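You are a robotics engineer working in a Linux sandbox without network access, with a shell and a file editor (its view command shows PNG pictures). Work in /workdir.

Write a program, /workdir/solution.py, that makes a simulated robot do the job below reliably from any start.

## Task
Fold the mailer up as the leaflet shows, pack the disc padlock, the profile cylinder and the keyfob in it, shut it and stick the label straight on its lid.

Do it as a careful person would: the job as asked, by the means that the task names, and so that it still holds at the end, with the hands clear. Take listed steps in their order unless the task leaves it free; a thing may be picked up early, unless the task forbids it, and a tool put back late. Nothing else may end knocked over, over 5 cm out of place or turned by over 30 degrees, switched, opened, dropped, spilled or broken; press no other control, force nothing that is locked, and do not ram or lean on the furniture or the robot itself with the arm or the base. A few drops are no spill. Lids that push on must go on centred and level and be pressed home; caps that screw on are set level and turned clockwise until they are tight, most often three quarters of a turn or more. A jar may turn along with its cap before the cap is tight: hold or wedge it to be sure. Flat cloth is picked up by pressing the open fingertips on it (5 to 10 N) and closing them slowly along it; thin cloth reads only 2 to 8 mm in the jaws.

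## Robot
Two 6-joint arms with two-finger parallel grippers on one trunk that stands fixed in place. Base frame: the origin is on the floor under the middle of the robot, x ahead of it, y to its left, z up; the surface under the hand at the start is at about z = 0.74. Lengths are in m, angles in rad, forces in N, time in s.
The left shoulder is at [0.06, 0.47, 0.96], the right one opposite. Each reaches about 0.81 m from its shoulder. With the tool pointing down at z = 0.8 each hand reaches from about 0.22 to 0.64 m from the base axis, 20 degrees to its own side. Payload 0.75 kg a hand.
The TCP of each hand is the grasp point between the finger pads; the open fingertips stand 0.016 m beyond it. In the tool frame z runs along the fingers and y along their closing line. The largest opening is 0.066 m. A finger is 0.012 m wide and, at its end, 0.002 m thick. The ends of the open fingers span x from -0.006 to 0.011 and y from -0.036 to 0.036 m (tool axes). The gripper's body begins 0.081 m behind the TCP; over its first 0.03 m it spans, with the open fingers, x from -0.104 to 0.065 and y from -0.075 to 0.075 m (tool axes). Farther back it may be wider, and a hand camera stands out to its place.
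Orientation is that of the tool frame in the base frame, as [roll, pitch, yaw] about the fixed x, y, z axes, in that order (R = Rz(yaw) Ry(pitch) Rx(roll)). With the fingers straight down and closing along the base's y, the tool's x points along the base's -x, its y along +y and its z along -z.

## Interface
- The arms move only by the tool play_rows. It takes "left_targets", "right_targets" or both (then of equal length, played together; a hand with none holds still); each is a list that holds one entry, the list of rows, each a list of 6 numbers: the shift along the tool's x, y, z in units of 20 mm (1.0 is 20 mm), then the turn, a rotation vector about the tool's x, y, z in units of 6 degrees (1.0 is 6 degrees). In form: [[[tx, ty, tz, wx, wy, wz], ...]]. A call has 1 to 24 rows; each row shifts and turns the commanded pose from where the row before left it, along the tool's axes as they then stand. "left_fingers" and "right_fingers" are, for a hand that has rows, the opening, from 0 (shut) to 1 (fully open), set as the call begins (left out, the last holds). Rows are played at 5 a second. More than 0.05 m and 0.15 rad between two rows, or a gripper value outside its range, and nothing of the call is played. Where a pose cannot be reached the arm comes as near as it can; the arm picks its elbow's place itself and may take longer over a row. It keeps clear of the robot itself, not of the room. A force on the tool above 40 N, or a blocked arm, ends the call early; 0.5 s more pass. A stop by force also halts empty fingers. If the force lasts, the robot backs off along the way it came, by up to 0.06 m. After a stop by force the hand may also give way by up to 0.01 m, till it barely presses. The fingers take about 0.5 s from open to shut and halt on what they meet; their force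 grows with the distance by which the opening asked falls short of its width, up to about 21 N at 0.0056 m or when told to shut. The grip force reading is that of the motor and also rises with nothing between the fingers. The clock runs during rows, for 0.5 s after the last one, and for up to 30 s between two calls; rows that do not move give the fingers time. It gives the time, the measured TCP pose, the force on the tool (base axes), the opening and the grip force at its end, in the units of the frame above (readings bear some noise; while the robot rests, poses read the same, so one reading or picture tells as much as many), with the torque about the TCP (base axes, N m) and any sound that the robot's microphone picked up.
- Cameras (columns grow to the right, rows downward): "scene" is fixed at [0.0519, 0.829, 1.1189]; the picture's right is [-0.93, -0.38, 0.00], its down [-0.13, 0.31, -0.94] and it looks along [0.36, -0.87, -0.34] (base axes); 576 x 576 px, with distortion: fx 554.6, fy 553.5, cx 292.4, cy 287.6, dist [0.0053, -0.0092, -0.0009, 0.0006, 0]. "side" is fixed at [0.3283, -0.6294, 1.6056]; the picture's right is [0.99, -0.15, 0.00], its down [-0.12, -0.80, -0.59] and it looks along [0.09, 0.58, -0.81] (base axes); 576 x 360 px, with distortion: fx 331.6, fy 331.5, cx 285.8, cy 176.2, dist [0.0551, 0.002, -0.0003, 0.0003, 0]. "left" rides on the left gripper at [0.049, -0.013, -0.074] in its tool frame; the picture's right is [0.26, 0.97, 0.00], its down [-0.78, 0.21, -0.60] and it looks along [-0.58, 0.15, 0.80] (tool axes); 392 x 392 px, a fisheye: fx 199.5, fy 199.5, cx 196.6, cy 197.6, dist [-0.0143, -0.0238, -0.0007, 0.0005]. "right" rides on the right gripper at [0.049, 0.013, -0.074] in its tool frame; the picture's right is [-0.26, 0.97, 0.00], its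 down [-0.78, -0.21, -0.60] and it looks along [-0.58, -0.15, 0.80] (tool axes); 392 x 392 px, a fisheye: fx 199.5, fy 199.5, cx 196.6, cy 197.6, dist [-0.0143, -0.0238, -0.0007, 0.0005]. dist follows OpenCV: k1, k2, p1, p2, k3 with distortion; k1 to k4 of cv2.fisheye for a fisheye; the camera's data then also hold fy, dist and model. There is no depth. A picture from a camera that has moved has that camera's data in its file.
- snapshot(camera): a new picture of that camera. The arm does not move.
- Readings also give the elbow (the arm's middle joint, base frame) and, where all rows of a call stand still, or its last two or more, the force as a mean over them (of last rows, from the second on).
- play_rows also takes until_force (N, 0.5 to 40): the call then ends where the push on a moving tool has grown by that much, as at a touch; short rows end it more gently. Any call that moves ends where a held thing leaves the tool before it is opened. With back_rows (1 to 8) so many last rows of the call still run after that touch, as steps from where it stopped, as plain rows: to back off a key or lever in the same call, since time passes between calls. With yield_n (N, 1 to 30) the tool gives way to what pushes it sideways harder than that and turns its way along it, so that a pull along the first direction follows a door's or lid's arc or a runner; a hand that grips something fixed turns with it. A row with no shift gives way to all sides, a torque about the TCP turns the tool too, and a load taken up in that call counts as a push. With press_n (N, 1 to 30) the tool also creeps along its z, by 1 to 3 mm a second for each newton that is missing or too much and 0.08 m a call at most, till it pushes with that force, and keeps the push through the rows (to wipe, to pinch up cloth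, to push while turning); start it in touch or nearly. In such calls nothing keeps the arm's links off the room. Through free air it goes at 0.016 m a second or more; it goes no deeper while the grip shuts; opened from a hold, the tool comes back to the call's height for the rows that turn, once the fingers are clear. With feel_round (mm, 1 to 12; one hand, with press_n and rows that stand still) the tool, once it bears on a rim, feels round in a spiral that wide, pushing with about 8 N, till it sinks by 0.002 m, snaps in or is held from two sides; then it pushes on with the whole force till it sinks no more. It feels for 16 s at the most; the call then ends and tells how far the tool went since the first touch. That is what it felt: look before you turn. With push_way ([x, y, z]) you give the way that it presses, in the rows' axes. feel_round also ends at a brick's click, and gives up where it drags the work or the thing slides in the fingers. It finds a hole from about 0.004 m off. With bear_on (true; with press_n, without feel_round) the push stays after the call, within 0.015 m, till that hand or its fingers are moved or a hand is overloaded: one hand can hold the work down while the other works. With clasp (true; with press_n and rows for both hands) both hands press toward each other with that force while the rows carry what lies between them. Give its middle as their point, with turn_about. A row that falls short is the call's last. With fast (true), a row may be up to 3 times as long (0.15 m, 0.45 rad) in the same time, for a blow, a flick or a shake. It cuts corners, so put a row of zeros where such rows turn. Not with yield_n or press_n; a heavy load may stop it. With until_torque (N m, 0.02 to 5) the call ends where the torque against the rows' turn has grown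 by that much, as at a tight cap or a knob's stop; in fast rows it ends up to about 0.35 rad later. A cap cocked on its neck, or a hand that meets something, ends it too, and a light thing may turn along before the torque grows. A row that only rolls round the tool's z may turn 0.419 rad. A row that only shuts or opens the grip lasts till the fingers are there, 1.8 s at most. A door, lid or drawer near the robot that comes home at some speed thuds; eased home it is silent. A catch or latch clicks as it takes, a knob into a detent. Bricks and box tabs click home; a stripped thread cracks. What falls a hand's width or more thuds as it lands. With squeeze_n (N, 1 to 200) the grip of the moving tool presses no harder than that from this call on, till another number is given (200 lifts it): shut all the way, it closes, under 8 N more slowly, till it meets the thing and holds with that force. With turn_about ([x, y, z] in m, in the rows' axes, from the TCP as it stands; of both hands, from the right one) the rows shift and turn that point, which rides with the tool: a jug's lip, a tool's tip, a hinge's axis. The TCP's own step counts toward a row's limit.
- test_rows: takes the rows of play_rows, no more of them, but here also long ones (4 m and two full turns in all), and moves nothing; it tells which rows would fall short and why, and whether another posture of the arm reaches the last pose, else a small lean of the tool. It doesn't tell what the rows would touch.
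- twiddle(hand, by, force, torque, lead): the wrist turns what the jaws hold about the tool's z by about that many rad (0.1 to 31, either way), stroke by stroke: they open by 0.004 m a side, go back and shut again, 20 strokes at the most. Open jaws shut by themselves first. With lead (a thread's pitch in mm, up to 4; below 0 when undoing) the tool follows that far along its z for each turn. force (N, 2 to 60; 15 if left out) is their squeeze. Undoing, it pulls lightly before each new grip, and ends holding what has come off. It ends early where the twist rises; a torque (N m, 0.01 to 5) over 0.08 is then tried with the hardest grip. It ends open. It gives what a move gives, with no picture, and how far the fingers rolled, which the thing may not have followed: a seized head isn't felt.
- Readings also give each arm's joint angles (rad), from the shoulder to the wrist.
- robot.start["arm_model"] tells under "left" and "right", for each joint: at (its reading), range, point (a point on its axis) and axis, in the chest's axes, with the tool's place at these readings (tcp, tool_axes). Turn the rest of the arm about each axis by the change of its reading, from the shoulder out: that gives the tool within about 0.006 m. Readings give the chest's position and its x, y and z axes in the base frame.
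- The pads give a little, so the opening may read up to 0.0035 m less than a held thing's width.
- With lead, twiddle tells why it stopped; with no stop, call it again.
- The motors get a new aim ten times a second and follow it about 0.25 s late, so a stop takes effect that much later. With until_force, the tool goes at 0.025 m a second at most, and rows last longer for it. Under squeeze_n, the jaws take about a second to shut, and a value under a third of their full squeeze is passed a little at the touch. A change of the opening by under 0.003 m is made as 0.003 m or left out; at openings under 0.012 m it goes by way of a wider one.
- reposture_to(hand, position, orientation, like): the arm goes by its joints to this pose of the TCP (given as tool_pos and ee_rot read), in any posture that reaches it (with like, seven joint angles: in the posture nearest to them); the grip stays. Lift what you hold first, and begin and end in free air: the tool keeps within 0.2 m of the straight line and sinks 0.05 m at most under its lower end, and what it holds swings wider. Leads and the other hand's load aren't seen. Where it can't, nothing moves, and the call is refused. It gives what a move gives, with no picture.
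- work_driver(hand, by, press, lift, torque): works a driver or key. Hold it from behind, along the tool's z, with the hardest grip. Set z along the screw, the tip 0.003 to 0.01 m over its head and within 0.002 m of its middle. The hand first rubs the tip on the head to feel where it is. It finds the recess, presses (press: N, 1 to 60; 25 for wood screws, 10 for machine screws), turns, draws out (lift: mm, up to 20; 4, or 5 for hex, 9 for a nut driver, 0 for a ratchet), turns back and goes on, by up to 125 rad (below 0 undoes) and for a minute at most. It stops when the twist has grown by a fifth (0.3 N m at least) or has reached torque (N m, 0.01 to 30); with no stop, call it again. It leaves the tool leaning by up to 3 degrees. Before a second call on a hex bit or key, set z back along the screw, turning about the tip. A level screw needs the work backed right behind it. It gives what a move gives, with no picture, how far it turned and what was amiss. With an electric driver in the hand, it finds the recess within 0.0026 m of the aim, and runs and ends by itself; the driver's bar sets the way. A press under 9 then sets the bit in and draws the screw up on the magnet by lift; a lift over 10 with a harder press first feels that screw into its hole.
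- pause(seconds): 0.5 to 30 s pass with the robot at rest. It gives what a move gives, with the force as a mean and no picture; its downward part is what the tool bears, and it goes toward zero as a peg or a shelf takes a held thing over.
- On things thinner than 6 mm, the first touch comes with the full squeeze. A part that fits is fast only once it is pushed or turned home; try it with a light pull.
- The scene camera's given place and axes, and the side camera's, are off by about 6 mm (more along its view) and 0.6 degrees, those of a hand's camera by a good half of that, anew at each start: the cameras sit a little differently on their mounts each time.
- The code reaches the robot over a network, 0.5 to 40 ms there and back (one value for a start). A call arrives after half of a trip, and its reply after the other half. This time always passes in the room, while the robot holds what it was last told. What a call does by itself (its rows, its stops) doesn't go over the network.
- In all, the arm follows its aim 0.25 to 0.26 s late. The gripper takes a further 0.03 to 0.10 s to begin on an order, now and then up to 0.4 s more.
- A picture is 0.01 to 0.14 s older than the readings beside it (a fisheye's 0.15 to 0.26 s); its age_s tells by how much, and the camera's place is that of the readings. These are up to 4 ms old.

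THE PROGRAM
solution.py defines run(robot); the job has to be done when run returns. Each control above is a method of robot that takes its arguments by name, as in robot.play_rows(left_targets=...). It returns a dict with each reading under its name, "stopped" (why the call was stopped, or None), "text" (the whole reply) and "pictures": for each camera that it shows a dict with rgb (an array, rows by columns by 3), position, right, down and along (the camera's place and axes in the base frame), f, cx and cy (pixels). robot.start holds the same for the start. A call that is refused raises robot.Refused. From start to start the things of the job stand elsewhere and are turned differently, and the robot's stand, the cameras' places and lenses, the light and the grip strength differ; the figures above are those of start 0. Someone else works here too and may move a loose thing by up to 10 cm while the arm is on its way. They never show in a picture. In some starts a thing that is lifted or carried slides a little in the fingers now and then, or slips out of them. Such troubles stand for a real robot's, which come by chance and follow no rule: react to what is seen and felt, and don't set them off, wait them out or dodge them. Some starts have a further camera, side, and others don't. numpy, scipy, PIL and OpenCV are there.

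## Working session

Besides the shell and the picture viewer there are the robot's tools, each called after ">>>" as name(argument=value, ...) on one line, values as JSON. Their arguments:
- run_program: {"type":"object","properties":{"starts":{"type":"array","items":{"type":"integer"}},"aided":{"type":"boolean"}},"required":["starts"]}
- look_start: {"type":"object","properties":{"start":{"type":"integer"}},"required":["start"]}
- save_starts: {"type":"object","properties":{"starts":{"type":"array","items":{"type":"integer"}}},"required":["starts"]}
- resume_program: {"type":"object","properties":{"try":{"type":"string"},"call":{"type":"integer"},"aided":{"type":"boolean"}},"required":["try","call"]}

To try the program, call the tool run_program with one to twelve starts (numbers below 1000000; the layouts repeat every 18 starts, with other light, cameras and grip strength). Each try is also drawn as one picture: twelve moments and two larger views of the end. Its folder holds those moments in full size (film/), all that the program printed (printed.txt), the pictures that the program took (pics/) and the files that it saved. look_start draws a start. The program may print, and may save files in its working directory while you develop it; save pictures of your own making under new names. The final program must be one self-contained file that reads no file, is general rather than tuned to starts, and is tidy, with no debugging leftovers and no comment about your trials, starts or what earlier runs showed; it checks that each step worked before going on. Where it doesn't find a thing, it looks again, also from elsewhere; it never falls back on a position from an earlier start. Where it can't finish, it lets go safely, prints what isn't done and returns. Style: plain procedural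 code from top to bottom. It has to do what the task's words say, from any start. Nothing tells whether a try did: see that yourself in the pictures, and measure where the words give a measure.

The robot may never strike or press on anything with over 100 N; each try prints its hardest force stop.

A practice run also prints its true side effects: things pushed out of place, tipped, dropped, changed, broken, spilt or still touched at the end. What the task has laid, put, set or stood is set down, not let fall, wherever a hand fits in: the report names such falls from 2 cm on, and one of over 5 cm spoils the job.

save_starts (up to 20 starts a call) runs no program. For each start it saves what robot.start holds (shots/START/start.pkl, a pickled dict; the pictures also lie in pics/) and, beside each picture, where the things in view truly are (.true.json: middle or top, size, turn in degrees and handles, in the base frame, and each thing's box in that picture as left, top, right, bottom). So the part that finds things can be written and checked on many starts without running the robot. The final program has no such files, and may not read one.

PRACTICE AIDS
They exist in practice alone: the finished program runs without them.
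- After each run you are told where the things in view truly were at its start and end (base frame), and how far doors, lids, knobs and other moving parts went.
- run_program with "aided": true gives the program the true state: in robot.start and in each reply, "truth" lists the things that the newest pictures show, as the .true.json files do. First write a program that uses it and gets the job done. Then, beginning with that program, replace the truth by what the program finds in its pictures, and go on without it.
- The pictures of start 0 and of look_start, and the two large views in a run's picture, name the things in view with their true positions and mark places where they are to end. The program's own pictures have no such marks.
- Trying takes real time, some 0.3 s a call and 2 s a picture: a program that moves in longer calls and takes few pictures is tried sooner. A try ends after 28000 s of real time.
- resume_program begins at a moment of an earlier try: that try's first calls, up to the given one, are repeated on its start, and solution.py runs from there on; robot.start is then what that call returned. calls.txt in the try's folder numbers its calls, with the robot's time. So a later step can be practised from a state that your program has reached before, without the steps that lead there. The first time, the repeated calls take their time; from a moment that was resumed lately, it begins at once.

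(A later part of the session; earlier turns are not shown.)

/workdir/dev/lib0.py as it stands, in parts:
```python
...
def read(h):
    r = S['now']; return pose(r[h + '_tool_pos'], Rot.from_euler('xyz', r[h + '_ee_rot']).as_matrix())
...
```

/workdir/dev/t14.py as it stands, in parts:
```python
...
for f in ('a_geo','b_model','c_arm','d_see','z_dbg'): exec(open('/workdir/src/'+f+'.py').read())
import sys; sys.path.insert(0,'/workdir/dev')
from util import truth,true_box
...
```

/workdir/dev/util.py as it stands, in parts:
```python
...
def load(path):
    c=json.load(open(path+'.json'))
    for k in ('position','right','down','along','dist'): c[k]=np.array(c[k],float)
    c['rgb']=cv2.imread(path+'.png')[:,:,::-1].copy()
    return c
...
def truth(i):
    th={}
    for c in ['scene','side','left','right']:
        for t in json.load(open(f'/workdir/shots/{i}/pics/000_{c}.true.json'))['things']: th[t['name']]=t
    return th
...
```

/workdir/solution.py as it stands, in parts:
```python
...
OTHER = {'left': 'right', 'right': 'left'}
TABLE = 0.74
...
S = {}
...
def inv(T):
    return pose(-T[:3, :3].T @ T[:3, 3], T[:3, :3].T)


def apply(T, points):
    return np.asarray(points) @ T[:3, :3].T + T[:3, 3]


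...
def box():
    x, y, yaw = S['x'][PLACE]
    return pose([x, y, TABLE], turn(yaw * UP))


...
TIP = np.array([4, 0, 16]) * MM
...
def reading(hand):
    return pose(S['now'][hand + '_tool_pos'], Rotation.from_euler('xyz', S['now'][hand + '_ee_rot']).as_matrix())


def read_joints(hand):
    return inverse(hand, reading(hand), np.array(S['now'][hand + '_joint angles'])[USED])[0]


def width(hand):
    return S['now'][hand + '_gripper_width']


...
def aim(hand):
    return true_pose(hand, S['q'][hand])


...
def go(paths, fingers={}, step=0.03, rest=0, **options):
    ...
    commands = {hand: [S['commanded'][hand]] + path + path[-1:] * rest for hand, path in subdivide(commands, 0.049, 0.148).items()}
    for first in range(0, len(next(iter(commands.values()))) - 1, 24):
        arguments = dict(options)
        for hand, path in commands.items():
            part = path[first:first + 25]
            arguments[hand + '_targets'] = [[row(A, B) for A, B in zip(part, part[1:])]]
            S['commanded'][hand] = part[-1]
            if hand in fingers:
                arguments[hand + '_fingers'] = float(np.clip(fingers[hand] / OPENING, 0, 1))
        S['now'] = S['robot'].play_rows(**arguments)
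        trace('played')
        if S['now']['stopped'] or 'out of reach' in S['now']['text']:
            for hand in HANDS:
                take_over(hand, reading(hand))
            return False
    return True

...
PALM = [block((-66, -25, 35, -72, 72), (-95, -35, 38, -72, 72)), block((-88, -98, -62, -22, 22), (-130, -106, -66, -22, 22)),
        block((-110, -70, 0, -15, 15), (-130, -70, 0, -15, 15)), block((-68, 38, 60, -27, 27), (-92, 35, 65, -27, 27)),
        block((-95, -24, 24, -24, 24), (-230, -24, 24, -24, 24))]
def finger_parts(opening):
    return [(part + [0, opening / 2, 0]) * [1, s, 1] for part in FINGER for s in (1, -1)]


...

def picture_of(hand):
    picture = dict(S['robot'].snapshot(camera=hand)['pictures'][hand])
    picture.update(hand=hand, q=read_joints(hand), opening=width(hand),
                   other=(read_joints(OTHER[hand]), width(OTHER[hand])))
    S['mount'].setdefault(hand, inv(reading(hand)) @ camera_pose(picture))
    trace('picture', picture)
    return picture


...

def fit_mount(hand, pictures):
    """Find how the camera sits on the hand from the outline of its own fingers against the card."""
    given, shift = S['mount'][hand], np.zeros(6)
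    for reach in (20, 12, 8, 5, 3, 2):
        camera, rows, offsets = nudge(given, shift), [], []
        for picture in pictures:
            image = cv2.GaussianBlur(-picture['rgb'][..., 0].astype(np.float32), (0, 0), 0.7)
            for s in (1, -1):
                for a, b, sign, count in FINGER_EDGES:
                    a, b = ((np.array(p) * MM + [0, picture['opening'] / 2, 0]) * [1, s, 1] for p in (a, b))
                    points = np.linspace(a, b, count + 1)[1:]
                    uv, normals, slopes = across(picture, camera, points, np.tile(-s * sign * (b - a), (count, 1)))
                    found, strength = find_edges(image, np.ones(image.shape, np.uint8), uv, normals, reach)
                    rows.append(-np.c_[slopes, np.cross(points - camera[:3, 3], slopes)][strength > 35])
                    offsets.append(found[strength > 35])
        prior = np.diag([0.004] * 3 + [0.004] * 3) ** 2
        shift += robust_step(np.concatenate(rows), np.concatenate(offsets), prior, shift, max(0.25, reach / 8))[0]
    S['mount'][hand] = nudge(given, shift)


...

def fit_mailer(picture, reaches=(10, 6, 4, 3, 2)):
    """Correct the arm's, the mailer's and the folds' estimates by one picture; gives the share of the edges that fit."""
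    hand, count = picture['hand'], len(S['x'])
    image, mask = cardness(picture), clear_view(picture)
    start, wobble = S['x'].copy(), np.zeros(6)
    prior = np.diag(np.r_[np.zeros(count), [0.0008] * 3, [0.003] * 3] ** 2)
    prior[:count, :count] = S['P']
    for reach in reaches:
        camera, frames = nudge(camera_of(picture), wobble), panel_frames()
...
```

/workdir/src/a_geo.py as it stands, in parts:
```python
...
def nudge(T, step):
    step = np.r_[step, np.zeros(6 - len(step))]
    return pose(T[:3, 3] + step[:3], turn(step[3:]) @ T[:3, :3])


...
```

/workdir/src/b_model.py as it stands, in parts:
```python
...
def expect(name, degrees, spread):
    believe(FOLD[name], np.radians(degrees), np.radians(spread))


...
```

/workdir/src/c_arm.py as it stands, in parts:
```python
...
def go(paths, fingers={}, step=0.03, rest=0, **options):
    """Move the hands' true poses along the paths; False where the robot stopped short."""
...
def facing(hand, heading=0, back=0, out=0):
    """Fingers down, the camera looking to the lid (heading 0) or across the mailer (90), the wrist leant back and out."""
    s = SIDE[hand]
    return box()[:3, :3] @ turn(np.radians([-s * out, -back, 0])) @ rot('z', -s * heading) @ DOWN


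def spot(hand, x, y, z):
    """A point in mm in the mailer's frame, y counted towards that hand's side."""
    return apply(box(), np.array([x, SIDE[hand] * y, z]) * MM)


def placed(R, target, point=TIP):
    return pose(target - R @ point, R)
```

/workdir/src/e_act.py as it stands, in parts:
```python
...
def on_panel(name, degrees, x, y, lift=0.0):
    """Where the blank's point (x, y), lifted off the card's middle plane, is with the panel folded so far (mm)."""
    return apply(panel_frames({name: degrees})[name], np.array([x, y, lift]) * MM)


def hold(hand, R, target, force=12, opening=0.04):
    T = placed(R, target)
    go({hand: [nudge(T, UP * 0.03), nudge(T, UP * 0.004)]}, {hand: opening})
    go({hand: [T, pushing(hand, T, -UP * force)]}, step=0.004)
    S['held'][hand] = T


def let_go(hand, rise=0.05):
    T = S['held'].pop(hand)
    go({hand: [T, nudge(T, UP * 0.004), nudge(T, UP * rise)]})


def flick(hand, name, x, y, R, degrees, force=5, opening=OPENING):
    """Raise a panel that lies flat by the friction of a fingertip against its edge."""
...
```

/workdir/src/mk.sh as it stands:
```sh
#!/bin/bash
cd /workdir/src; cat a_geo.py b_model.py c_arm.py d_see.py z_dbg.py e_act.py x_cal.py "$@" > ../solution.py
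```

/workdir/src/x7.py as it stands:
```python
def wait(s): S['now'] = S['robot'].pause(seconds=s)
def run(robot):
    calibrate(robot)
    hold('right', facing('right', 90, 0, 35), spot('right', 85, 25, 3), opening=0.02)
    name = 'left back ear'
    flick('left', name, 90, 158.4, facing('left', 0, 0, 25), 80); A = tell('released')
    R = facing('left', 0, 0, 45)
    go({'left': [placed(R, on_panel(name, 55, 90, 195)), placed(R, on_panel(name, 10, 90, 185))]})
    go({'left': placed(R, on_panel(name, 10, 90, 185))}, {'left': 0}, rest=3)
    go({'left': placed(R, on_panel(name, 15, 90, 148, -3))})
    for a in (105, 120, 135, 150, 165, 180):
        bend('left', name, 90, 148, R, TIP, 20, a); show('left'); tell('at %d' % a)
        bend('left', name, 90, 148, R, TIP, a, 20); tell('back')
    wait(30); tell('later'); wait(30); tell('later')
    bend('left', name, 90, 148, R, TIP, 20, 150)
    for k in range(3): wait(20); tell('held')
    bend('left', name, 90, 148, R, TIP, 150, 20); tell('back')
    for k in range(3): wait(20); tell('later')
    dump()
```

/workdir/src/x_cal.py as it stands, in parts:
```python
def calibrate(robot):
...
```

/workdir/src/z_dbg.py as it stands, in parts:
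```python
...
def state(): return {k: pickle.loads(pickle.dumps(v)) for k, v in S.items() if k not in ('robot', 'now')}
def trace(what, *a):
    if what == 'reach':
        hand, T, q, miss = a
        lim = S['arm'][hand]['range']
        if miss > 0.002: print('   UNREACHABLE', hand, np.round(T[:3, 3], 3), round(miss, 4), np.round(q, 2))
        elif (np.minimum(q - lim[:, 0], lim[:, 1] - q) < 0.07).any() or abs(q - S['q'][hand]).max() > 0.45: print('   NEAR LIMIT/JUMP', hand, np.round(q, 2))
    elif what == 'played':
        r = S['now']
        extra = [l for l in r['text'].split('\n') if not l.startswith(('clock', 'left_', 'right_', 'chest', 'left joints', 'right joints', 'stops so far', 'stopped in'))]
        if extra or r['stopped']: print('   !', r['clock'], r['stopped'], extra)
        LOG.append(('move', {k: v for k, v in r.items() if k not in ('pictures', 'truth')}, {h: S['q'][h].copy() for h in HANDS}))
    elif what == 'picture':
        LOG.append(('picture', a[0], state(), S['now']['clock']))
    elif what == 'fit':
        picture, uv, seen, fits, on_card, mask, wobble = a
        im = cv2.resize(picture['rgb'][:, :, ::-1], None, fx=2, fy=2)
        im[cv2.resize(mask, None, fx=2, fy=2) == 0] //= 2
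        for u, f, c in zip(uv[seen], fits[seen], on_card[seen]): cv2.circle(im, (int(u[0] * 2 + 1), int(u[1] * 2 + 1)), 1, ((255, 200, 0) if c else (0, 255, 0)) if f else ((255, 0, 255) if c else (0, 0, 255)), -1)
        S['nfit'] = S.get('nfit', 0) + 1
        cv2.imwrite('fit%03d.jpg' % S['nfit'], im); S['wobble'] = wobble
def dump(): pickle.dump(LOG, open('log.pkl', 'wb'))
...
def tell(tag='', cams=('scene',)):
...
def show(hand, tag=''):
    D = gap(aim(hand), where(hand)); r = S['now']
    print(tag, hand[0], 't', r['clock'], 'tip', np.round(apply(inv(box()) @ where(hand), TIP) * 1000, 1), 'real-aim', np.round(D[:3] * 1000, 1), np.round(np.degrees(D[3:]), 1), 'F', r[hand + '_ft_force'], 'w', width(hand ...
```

View /workdir/v/a.png

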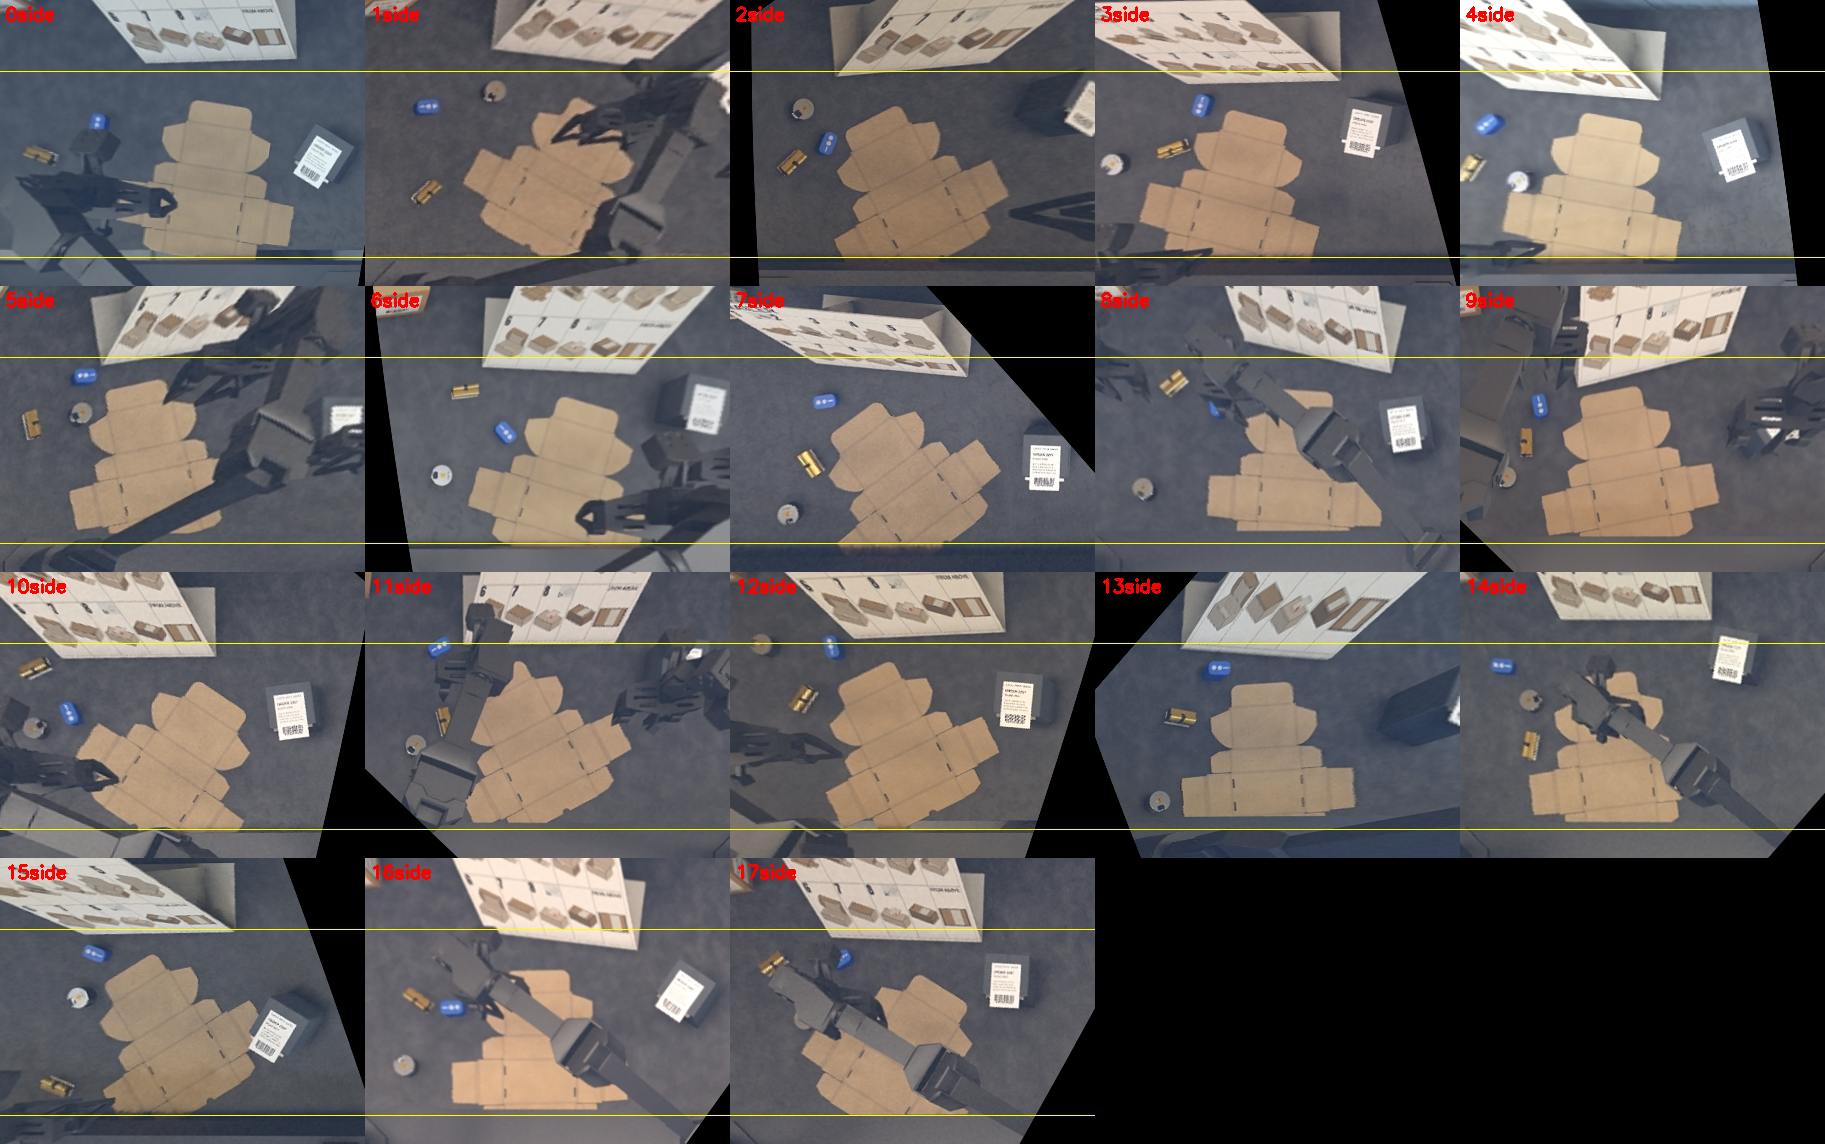

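```bash
cd /workdir/src; python3 - <<'E'
s=open('z_dbg.py').read()
s=s.replace("""    elif what == 'played':
        r = S['now']""","""        for k, v in clearances(hand, T).items():
            if v < WORST.get((hand, k), (9,))[0]: WORST[hand, k] = (v, np.round(apply(inv(box()) @ T, TIP) * 1000))
    elif what == 'played':
        for (hand, k), (v, at) in WORST.items():
            if v < 0.008: print('   CLOSE', hand, k, round(v * 1000), at)
        WORST.clear()
        r = S['now']""")
s=s.replace("def trace(what, *a):","""WORST = {}
def cloud(parts):
    t = np.linspace(0, 1, 5)[:, None, None, None]
    return np.concatenate([np.unique((p[:, None] * t + p[None] * (1 - t)).reshape(-1, 3).round(4), axis=0) for p in parts])
def clearances(hand, T):
    from scipy.spatial import cKDTree
    if 'palm' not in CACHE: CACHE['palm'] = cloud(PALM)
    palm = apply(T, CACHE['palm']); allp = np.r_[palm, apply(T, cloud(finger_parts(width(hand))))]
    other = apply(aim(OTHER[hand]), np.r_[CACHE['palm'], cloud(finger_parts(width(OTHER[hand])))])
    out = {'table': palm[:, 2].min() - TABLE, 'slab': np.maximum(allp[:, 0] - 0.18, allp[:, 2] - 0.833).min(),
           'other': cKDTree(other).query(allp)[0].min() - 0.008}
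    if 'feeder' in CACHE:
        p = apply(inv(CACHE['feeder']), allp); out['feeder'] = np.max([abs(p[:, 0]) - 0.05, abs(p[:, 1]) - 0.06, p[:, 2]], axis=0).min()
    return out
CACHE = {}
def trace(what, *a):""")
open('z_dbg.py','w').write(s)
E
cat > fake.py <<'E'
"""Offline dry run: perfect arms, no vision.  usage: fake.py START"""
import sys, pickle, numpy as np
from scipy.spatial.transform import Rotation
sys.path.insert(0,'/workdir/dev'); import util
G={}; exec(compile(open('/workdir/solution.py').read(),'solution.py','exec'),G); S=G['S']
k=int(sys.argv[1]); start=pickle.load(open(f'/workdir/shots/{k}/start.pkl','rb')); th=util.truth(k); start['truth']=list(th.values())
class R:
    class Refused(Exception): pass
    def __init__(s): s.start=start; s.now=dict(start); s.now['clock']=0; s.calls=0
    def out(s):
        s.calls+=1
        for h in G['HANDS']:
            q=S['q'][h]; T=G['forward'](h,q)[0]
            s.now[h+'_tool_pos']=T[:3,3]; s.now[h+'_ee_rot']=Rotation.from_matrix(T[:3,:3]).as_euler('xyz'); s.now[h+'_joint angles']=np.insert(q,2,0)
        s.now.update(stopped=None,text=''); return dict(s.now)
    def play_rows(s,**a):
        for h in G['HANDS']:
            if h+'_fingers' in a: s.now[h+'_gripper_width']=a[h+'_fingers']*0.066
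        s.now['clock']=round(s.now['clock']+0.5+0.2*len(a.get('left_targets',a.get('right_targets'))[0]),1); return s.out()
    def reposture_to(s,hand,position,orientation,like):
        T=G['pose'](position,Rotation.from_euler('xyz',orientation).as_matrix())
        S['q'][hand]=G['inverse'](hand,T,np.delete(like,2))[0]; return s.out()
    def pause(s,seconds): s.now['clock']+=seconds; return s.out()
    def snapshot(s,camera): return dict(s.now,truth=[])
G['FAKE']=True
G['picture_of']=lambda hand:{'hand':hand}
G['fit_mount']=lambda *a:None
G['fit_mailer']=lambda *a,**k:1.0
G['dump']=lambda:None
G['tell']=lambda tag='',*a,**k:print('--',tag) or {}
G['show']=lambda *a,**k:None
if 'label' in th: G['CACHE']['feeder']=G['pose'](th['label']['centre'],G['rot']('z',th['label']['yaw']))@G['pose']([0,0.012,0])
r=R(); G['run'](r); print('calls',r.calls,'time',r.now['clock'])
E
./mk.sh x7.py; time python3 fake.py 8 | tail -20
```

```text
   ! 80.2 None ['']
-- at 165
   ! 84.7 None ['']
-- back
   ! 89.6 None ['']
-- at 180
   ! 94.5 None ['']
-- back
-- later
-- later
   ! 158.6 None ['']
-- held
-- held
-- held
   ! 222.7 None ['']
-- back
-- later
-- later
-- later
calls 43 time 282.7
real	0m3.695s
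user	0m3.521s
sys	0m0.105s
```

```bash
cd /workdir/src; sed -i "s/extra = \[l for l in r\['text'\].split('\\\\n') if not/extra = [l for l in r['text'].split('\\\\n') if l and not/" z_dbg.py; grep -n "extra = " z_dbg.py | cut -c1-120
cat > x8.py <<'E'
def wait(s): S['now'] = S['robot'].pause(seconds=s)
def run(robot):
    calibrate(robot)
    hold('right', facing('right', 90, 0, 35), spot('right', 85, 25, 3), opening=0.02)
    name = 'left back ear'
    flick('left', name, 95, 158.4, facing('left', 0, 0, 25), 80); A = tell('released')
    let_go('right')
    hold('right', facing('right', 0, 0, 20), spot('right', -40, 60, 3), opening=0.066)
    def fork(a, y=98):
        R = facing('left', a, 0, 52)
        return placed(R, on_panel('back', a, 118, y, -2.5 if a else 0), TIP + [0, 0.033, 0])
    T = fork(0, 112)
    go({'left': [nudge(T, [0, 0.07, 0.05]), nudge(T, [0, 0.06, 0.004]), nudge(T, [0, 0.0, 0.002])]}, {'left': 0.066}); show('left'); tell('under')
    go({'left': [fork(5, 108), fork(10, 100), fork(20), fork(30), fork(45), fork(60)]}, step=0.01); show('left'); tell('60')
    go({'left': [placed(facing('left', 60, 0, 52), on_panel('back', 60, 118, 90, 0))]}, {'left': 0}, rest=3); show('left'); tell('pinched')
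    let_go('right', 0.1)
    expect('back', 60, 1)
    R = facing('right', 0, 0, 45)
    go({'right': [placed(R, on_panel('right wing', 60, 200, -140, 3))]}, {'right': 0})
    for a in (-15, -30, -45, -60, -80):
        go({'right': [placed(R, on_panel('right wing', a, 200, -135, 2))]}, step=0.01); tell('wing %d' % a)
    go({'right': [placed(R, on_panel('right wing', 60, 200, -140, 3))]}); tell('free')
    go({'right': [placed(R, on_panel('lid', 20, 200, -75, 3))]})
    for a in (-15, -30, -45, -60, -70):
        go({'right': [placed(R, on_panel('lid', a, 200, -75, 2))]}, step=0.01); tell('lid %d' % a)
    go({'right': [placed(R, on_panel('lid', 20, 200, -75, 3))]}); tell('free')
    dump()
E
./mk.sh x8.py; python3 fake.py 8 | tail -40
```

```text
33:        extra = [l for l in r['text'].split('\n') if l and not l.startswith(('clock', 'left_', 'right_', 'chest', 'le
left [1.0, 1.0, 1.0, 1.0] [0. 0. 0. 0. 0. 0.]
right [1.0, 1.0, 1.0, 1.0] [0. 0. 0. 0. 0. 0.]
-- flicked
-- released
-- under
-- 60
-- pinched
-- wing -15
-- wing -30
-- wing -45
-- wing -60
-- wing -80
-- free
-- lid -15
-- lid -30
-- lid -45
-- lid -60
-- lid -70
-- free
calls 39 time 73.9
```

>>> run_program(starts=[8])

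```text
start 8: the program crashed; ended at 0 s after 0 calls; force stops 0; side effects: none; picture: runs/012_start8/film.png
truly, at the start (base frame, m): mailer middle [0.304, -0.038, 0.741], turned -94.0 degrees; disc padlock middle [0.332, 0.377, 0.749], turned 69.0 degrees; mailer inside top [0.308, -0.039, 0.743], turned -94.0 degrees; profile cylinder middle [0.631, 0.297, 0.748], turned -52.0 degrees; keyfob middle [0.565, 0.172, 0.748], turned 8.0 degrees; label middle [0.455, -0.367, 0.815], turned -82.0 degrees; mailer left inner wall middle [0.318, 0.171, 0.741], turned to 0.0 degrees (shut 90.0, open 0.0); mailer left back ear middle [0.406, 0.083, 0.741], turned to 0.0 degrees (shut 90.0, open 0.0); mailer left wall top middle [0.315, 0.135, 0.741], turned to 0.0 degrees (shut 90.0, open 0.0); mailer left outer wall middle [0.313, 0.098, 0.741], turned to 0.0 degrees (shut 90.0, open 0.0); mailer left lid wing middle [0.5, 0.066, 0.741], turned to 0.0 degrees (shut 90.0, open 0.0); mailer right outer wall middle [0.295, -0.175, 0.741], turned to 0.0 degrees (shut 90.0, open 0.0); mailer right back ear middle [0.389, -0.172, 0.741], turned to 0.0 degrees (shut 90.0, open 0.0); mailer back wall middle [0.399, -0.044, 0.741], turned to -0.0 degrees (shut 90.0, open 0.0); mailer right wall top middle [0.293, -0.212, 0.741], turned to 0.0 degrees (shut 90.0, open 0.0); mailer right front ear middle [0.202, -0.159, 0.741], turned to -0.0 degrees (shut 90.0, open 0.0)
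truly, at the end (base frame, m): mailer middle [0.304, -0.038, 0.741], turned -94.0 degrees; disc padlock middle [0.332, 0.377, 0.749], turned 69.0 degrees; mailer inside top [0.308, -0.039, 0.743], turned -94.0 degrees; profile cylinder middle [0.631, 0.297, 0.748], turned -52.0 degrees; keyfob middle [0.565, 0.172, 0.748], turned 8.0 degrees; label middle [0.455, -0.367, 0.815], turned -82.0 degrees; mailer left inner wall middle [0.318, 0.171, 0.741], turned to 0.0 degrees (shut 90.0, open 0.0); mailer left back ear middle [0.406, 0.083, 0.741], turned to 0.0 degrees (shut 90.0, open 0.0); mailer left wall top middle [0.315, 0.135, 0.741], turned to 0.0 degrees (shut 90.0, open 0.0); mailer left outer wall middle [0.313, 0.098, 0.741], turned to 0.0 degrees (shut 90.0, open 0.0); mailer left lid wing middle [0.5, 0.066, 0.741], turned to 0.0 degrees (shut 90.0, open 0.0); mailer right outer wall middle [0.295, -0.175, 0.741], turned to 0.0 degrees (shut 90.0, open 0.0); mailer right back ear middle [0.389, -0.172, 0.741], turned to 0.0 degrees (shut 90.0, open 0.0); mailer back wall middle [0.399, -0.044, 0.741], turned to -0.0 degrees (shut 90.0, open 0.0); mailer right wall top middle [0.293, -0.212, 0.741], turned to 0.0 degrees (shut 90.0, open 0.0); mailer right front ear middle [0.202, -0.159, 0.741], turned to -0.0 degrees (shut 90.0, open 0.0)
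truly, parts that move: mailer left inner wall turns from 90 (shut) to 0 (open) degrees: 0 at the start, 0 to 0 on the way, 0 at the end; mailer left back ear turns from 90 (shut) to 0 (open) degrees: 0 at the start, 0 to 0 on the way, 0 at the end; mailer left wall top turns from 90 (shut) to 0 (open) degrees: 0 at the start, 0 to 0 on the way, 0 at the end; mailer left outer wall turns from 90 (shut) to 0 (open) degrees: 0 at the start, 0 to 0 on the way, 0 at the end; mailer left lid wing turns from 90 (shut) to 0 (open) degrees: 0 at the start, 0 to 0 on the way, 0 at the end; mailer right outer wall turns from 90 (shut) to 0 (open) degrees: 0 at the start, 0 to 0 on the way, 0 at the end; mailer right back ear turns from 90 (shut) to 0 (open) degrees: 0 at the start, 0 to 0 on the way, 0 at the end; mailer back wall turns from 90 (shut) to 0 (open) degrees: -0 at the start, -0 to -0 on the way, -0 at the end
Traceback (most recent call last):
  File "solution.py", line 692, in run
    calibrate(robot)
    ~~~~~~~~~^^^^^^^
  File "solution.py", line 662, in calibrate
    S['x'][PLACE] = true_place(robot.start['truth'])
                               ~~~~~~~~~~~^^^^^^^^^
KeyError: 'truth'
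```

>>> run_program(starts=[8], aided=true)

```text
start 8: the program ran to its end; ended at 82 s after 64 calls; force stops 1, the hardest at 40 N; side effects: none; picture: runs/013_start8/film.png
truly, at the start (base frame, m): mailer middle [0.304, -0.038, 0.741], turned -94.0 degrees; disc padlock middle [0.332, 0.377, 0.749], turned 69.0 degrees; mailer inside top [0.308, -0.039, 0.743], turned -94.0 degrees; profile cylinder middle [0.631, 0.297, 0.748], turned -52.0 degrees; keyfob middle [0.565, 0.172, 0.748], turned 8.0 degrees; label middle [0.455, -0.367, 0.815], turned -82.0 degrees; mailer left inner wall middle [0.318, 0.171, 0.741], turned to 0.0 degrees (shut 90.0, open 0.0); mailer left back ear middle [0.406, 0.083, 0.741], turned to 0.0 degrees (shut 90.0, open 0.0); mailer left wall top middle [0.315, 0.135, 0.741], turned to 0.0 degrees (shut 90.0, open 0.0); mailer left outer wall middle [0.313, 0.098, 0.741], turned to 0.0 degrees (shut 90.0, open 0.0); mailer left lid wing middle [0.5, 0.066, 0.741], turned to 0.0 degrees (shut 90.0, open 0.0); mailer right outer wall middle [0.295, -0.175, 0.741], turned to 0.0 degrees (shut 90.0, open 0.0); mailer right back ear middle [0.389, -0.172, 0.741], turned to 0.0 degrees (shut 90.0, open 0.0); mailer back wall middle [0.399, -0.044, 0.741], turned to -0.0 degrees (shut 90.0, open 0.0); mailer right wall top middle [0.293, -0.212, 0.741], turned to 0.0 degrees (shut 90.0, open 0.0); mailer right front ear middle [0.202, -0.159, 0.741], turned to -0.0 degrees (shut 90.0, open 0.0)
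truly, at the end (base frame, m): mailer middle [0.308, -0.033, 0.742], turned -95.0 degrees; disc padlock middle [0.332, 0.377, 0.749], turned 69.0 degrees; mailer inside top [0.312, -0.034, 0.743], turned -95.0 degrees; profile cylinder middle [0.631, 0.297, 0.748], turned -52.0 degrees; keyfob middle [0.565, 0.172, 0.748], turned 8.0 degrees; label middle [0.455, -0.367, 0.815], turned -82.0 degrees; mailer left back ear middle [0.412, 0.083, 0.755], turned to 28.5 degrees (shut 90.0, open 0.0); mailer back wall middle [0.403, -0.041, 0.742], turned to -0.0 degrees (shut 90.0, open 0.0); mailer left lid wing middle [0.506, 0.068, 0.742], turned to 0.0 degrees (shut 90.0, open 0.0); mailer left outer wall middle [0.319, 0.103, 0.742], turned to 0.0 degrees (shut 90.0, open 0.0); mailer left wall top middle [0.322, 0.14, 0.742], turned to 0.0 degrees (shut 90.0, open 0.0); mailer lid middle [0.496, -0.048, 0.741], turned to 0.0 degrees (shut 90.0, open 0.0); mailer right back ear middle [0.392, -0.168, 0.742], turned to 0.0 degrees (shut 90.0, open 0.0); mailer left inner wall middle [0.325, 0.176, 0.742], turned to -0.0 degrees (shut 90.0, open 0.0); mailer right lid wing middle [0.488, -0.165, 0.742], turned to 0.0 degrees (shut 90.0, open 0.0); mailer right outer wall middle [0.298, -0.17, 0.742], turned to 0.0 degrees (shut 90.0, open 0.0)
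truly, parts that move: mailer left inner wall turns from 90 (shut) to 0 (open) degrees: 0 at the start, 0 to 0 on the way, -0 at the end; mailer left back ear turns from 90 (shut) to 0 (open) degrees: 0 at the start, 0 to 80.7 on the way, 28.5 at the end; mailer left wall top turns from 90 (shut) to 0 (open) degrees: 0 at the start, 0 to 0 on the way, 0 at the end; mailer left outer wall turns from 90 (shut) to 0 (open) degrees: 0 at the start, 0 to 0 on the way, 0 at the end; mailer left lid wing turns from 90 (shut) to 0 (open) degrees: 0 at the start, 0 to 0 on the way, 0 at the end; mailer right outer wall turns from 90 (shut) to 0 (open) degrees: 0 at the start, 0 to 0 on the way, 0 at the end; mailer right back ear turns from 90 (shut) to 0 (open) degrees: 0 at the start, 0 to 0 on the way, 0 at the end; mailer back wall turns from 90 (shut) to 0 (open) degrees: -0 at the start, -0 to -0 on the way, -0 at the end
left [1.0, 0.99, 0.89, 0.97] [ 0.1  0.2  0.3 -4.5  0.9 -1.4]
right [1.0, 0.97, 0.96, 0.97] [-0.1 -0.3  0.1  3.2 -1.9 -3.1]
edge l t 44.4 tip [ 95.2 128.1  14.3] real-aim [14.6 16.2 -1.9] [0.6 0.4 2.7] F [-10.1, 17.5, 7.9] w 0.0661
top l t 48.0 tip [94.7 80.8 71.9] real-aim [8.1 4.1 4.9] [-0.5 -0.9  0.5] F [-6.7, 7.8, 5.5] w 0.0659
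flicked t 48.0 [0.304, -0.038, 0.742] -94.0 0 {'left back ear': 81}
released t 49.1 [0.304, -0.038, 0.742] -94.0 0 {'left back ear': 38}
   ! 57.3 stopped in row 3 (right hand): the force on the tool passed its limit at 40 N (the readings are from after the stop); the commanded pose is now the measured one []
 l t 57.3 tip [94.7 94.3 85.7] real-aim [0. 0. 0.] [0. 0. 0.] F [-8.2, 6.4, 0.1] w 0.0661
under t 57.3 [0.307, -0.035, 0.741] -95.0 0 {'left back ear': 38}
 l t 61.6 tip [70.5 86.2 68.5] real-aim [ 6.8 -1.8  6.2] [-0.7 -0.8  0.4] F [8.5, -5.4, -7.4] w 0.0661
60 t 61.6 [0.307, -0.035, 0.741] -95.0 0 {'left back ear': 28}
 l t 63.0 tip [98.8 88.9 54.9] real-aim [ 8.8 -1.3  4.3] [-0.7 -0.6  0.4] F [-7.5, 5.3, 3.8] w 0.0
pinched t 63.0 [0.307, -0.035, 0.741] -95.0 0 {'left back ear': 28}
wing -15 t 68.5 [0.308, -0.033, 0.742] -95.0 0 {'left back ear': 28}
wing -30 t 69.5 [0.308, -0.033, 0.742] -95.0 0 {'left back ear': 28}
wing -45 t 70.5 [0.308, -0.033, 0.742] -95.0 0 {'left back ear': 28}
wing -60 t 71.5 [0.308, -0.033, 0.742] -95.0 0 {'left back ear': 28}
wing -80 t 72.5 [0.308, -0.033, 0.742] -95.0 0 {'left back ear': 28}
free t 73.7 [0.308, -0.033, 0.742] -95.0 0 {'left back ear': 28}
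lid -15 t 76.2 [0.308, -0.033, 0.742] -95.0 0 {'left back ear': 28}
lid -30 t 77.2 [0.308, -0.033, 0.742] -95.0 0 {'left back ear': 28}
lid -45 t 78.2 [0.308, -0.033, 0.742] -95.0 0 {'left back ear': 28}
lid -60 t 79.1 [0.308, -0.033, 0.742] -95.0 0 {'left back ear': 28}
lid -70 t 80.1 [0.308, -0.033, 0.742] -95.0 0 {'left back ear': 28}
free t 81.5 [0.308, -0.033, 0.742] -95.0 0 {'left back ear': 28}
```

```bash
cd /workdir/src; sed -i "s/hold('right', facing('right', 0, 0, 20), spot('right', -40, 60, 3), opening=0.066)/hold('right', facing('right', 90, 0, 15), spot('right', -10, 200, 3), opening=0.066)/" x8.py; ./mk.sh x8.py; python3 fake.py 8 | grep -v '^--'
```

```text
left [1.0, 1.0, 1.0, 1.0] [0. 0. 0. 0. 0. 0.]
right [1.0, 1.0, 1.0, 1.0] [0. 0. 0. 0. 0. 0.]
calls 39 time 73.9
```

>>> run_program(starts=[8], aided=true)

```text
start 8: the program ran to its end; ended at 82 s after 64 calls; force stops 0; side effects: order box is still touched; order box back is still touched; order box left back ear is still touched; order box left side is still touched; picture: runs/014_start8/film.png
truly, at the start (base frame, m): mailer middle [0.304, -0.038, 0.741], turned -94.0 degrees; disc padlock middle [0.332, 0.377, 0.749], turned 69.0 degrees; mailer inside top [0.308, -0.039, 0.743], turned -94.0 degrees; profile cylinder middle [0.631, 0.297, 0.748], turned -52.0 degrees; keyfob middle [0.565, 0.172, 0.748], turned 8.0 degrees; label middle [0.455, -0.367, 0.815], turned -82.0 degrees; mailer left inner wall middle [0.318, 0.171, 0.741], turned to 0.0 degrees (shut 90.0, open 0.0); mailer left back ear middle [0.406, 0.083, 0.741], turned to 0.0 degrees (shut 90.0, open 0.0); mailer left wall top middle [0.315, 0.135, 0.741], turned to 0.0 degrees (shut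 90.0, open 0.0); mailer left outer wall middle [0.313, 0.098, 0.741], turned to 0.0 degrees (shut 90.0, open 0.0); mailer left lid wing middle [0.5, 0.066, 0.741], turned to 0.0 degrees (shut 90.0, open 0.0); mailer right outer wall middle [0.295, -0.175, 0.741], turned to 0.0 degrees (shut 90.0, open 0.0); mailer right back ear middle [0.389, -0.172, 0.741], turned to 0.0 degrees (shut 90.0, open 0.0); mailer back wall middle [0.399, -0.044, 0.741], turned to -0.0 degrees (shut 90.0, open 0.0); mailer right wall top middle [0.293, -0.212, 0.741], turned to 0.0 degrees (shut 90.0, open 0.0); mailer right front ear middle [0.202, -0.159, 0.741], turned to -0.0 degrees (shut 90.0, open 0.0)
truly, at the end (base frame, m): mailer middle [0.289, -0.008, 0.761], turned -122.0 degrees; disc padlock middle [0.332, 0.377, 0.749], turned 69.0 degrees; mailer inside top [0.292, -0.011, 0.763], turned -122.0 degrees; profile cylinder middle [0.631, 0.297, 0.748], turned -52.0 degrees; keyfob middle [0.565, 0.172, 0.748], turned 8.0 degrees; label middle [0.455, -0.367, 0.815], turned -82.0 degrees; mailer left back ear middle [0.42, 0.045, 0.816], turned to 44.1 degrees (shut 90.0, open 0.0); mailer left outer wall middle [0.363, 0.107, 0.772], turned to -4.2 degrees (shut 90.0, open 0.0); mailer lid middle [0.439, -0.109, 0.812], turned to -12.4 degrees (shut 90.0, open 0.0); mailer left wall top middle [0.383, 0.138, 0.773], turned to -0.1 degrees (shut 90.0, open 0.0); mailer right lid wing middle [0.377, -0.208, 0.8], turned to 0.0 degrees (shut 90.0, open 0.0); mailer back wall middle [0.365, -0.059, 0.787], turned to 12.3 degrees (shut 90.0, open 0.0); mailer left inner wall middle [0.403, 0.168, 0.774], turned to -0.0 degrees (shut 90.0, open 0.0); mailer tuck flap middle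 [0.513, -0.158, 0.829], turned to -0.0 degrees (shut 90.0, open 0.0); mailer left lid wing middle [0.502, -0.011, 0.824], turned to 0.0 degrees (shut 90.0, open 0.0); mailer right back ear middle [0.296, -0.166, 0.774], turned to 1.2 degrees (shut 90.0, open 0.0)
truly, parts that move: mailer left inner wall turns from 90 (shut) to 0 (open) degrees: 0 at the start, 0 to 0 on the way, -0 at the end; mailer left back ear turns from 90 (shut) to 0 (open) degrees: 0 at the start, 0 to 81.9 on the way, 44.1 at the end; mailer left wall top turns from 90 (shut) to 0 (open) degrees: 0 at the start, -0.1 to 0 on the way, -0.1 at the end; mailer left outer wall turns from 90 (shut) to 0 (open) degrees: 0 at the start, -4.6 to 0 on the way, -4.2 at the end; mailer left lid wing turns from 90 (shut) to 0 (open) degrees: 0 at the start, 0 to 0 on the way, 0 at the end; mailer right outer wall turns from 90 (shut) to 0 (open) degrees: 0 at the start, 0 to 4.9 on the way, 4.9 at the end; mailer right back ear turns from 90 (shut) to 0 (open) degrees: 0 at the start, 0 to 1.2 on the way, 1.2 at the end; mailer back wall turns from 90 (shut) to 0 (open) degrees: -0 at the start, -0 to 14.5 on the way, 12.3 at the end
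9]
edge l t 44.4 tip [ 94.8 128.3  14.5] real-aim [14.2 16.4 -1.7] [0.6 0.1 2.2] F [-8.5, 15.7, 9.9] w 0.0661
top l t 48.0 tip [95.1 80.2 72.2] real-aim [8.5 3.5 5.2] [-0.4 -0.7  0.7] F [-6.8, 7.8, 5.7] w 0.0659
flicked t 48.0 [0.305, -0.037, 0.742] -94.0 0 {'left back ear': 82}
released t 49.0 [0.305, -0.037, 0.742] -94.0 0 {'left back ear': 39}
 l t 56.6 tip [116.6  91.5  28.1] real-aim [-1.5 -0.2 -1.4] [ 0.2 -0.1  0.2] F [-7.5, 5.4, 3.9] w 0.0661
under t 56.6 [0.305, -0.038, 0.742] -94.0 0 {'left back ear': 39}
 l t 59.7 tip [67.5 90.5 59. ] real-aim [ 4.2  2.5 -3.1] [0.  0.  0.9] F [9.2, -3.6, -6.1] w 0.0661
60 t 59.7 [0.305, -0.04, 0.772] -94.0 11 {'right inner wall': 4, 'left back ear': 43, 'right wall top': 4, 'right outer wall': 3}
 l t 61.1 tip [92.1 92.9 45.2] real-aim [ 2.7  2.8 -5.3] [0.2 1.9 1.6] F [-8.6, 7.4, 4.3] w 0.0139
pinched t 61.1 [0.319, -0.041, 0.767] -98.0 10 {'left back ear': 42, 'right inner wall': 3, 'right wall top': 3, 'right outer wall': 5, 'left outer wall': -2, 'right front ear': 3, 'back': 9}
wing -15 t 68.3 [0.292, -0.008, 0.765] -122.0 14 {'left back ear': 46, 'left outer wall': -2, 'lid': -2, 'back': 14, 'right back ear': 1}
wing -30 t 69.3 [0.293, -0.008, 0.763] -122.0 14 {'left back ear': 44, 'left outer wall': -2, 'lid': -3, 'back': 14}
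wing -45 t 70.3 [0.293, -0.008, 0.762] -121.0 14 {'left back ear': 44, 'left outer wall': -2, 'lid': -6, 'back': 14}
wing -60 t 71.3 [0.293, -0.008, 0.762] -121.0 14 {'left back ear': 44, 'left outer wall': -2, 'lid': -8, 'back': 14}
wing -80 t 72.2 [0.293, -0.008, 0.762] -121.0 13 {'left back ear': 44, 'lid': -10, 'left outer wall': -2, 'back': 14}
free t 73.6 [0.293, -0.008, 0.762] -121.0 13 {'left back ear': 44, 'left outer wall': -2, 'lid': -2, 'back': 14, 'right back ear': 1}
lid -15 t 76.2 [0.293, -0.008, 0.762] -122.0 13 {'left back ear': 44, 'lid': -2, 'left outer wall': -2, 'back': 14}
lid -30 t 77.2 [0.293, -0.008, 0.762] -122.0 13 {'left back ear': 44, 'lid': -7, 'left outer wall': -3, 'back': 14}
lid -45 t 78.2 [0.294, -0.008, 0.762] -121.0 13 {'left back ear': 44, 'lid': -15, 'left outer wall': -4, 'back': 14}
lid -60 t 79.2 [0.294, -0.008, 0.762] -121.0 12 {'left back ear': 44, 'lid': -25, 'left outer wall': -4, 'back': 14}
lid -70 t 80.1 [0.294, -0.008, 0.762] -121.0 12 {'left back ear': 43, 'lid': -30, 'left outer wall': -5, 'back': 14}
free t 81.5 [0.289, -0.008, 0.761] -122.0 13 {'left back ear': 44, 'left outer wall': -4, 'lid': -12, 'back': 12, 'right back ear': 1}
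```

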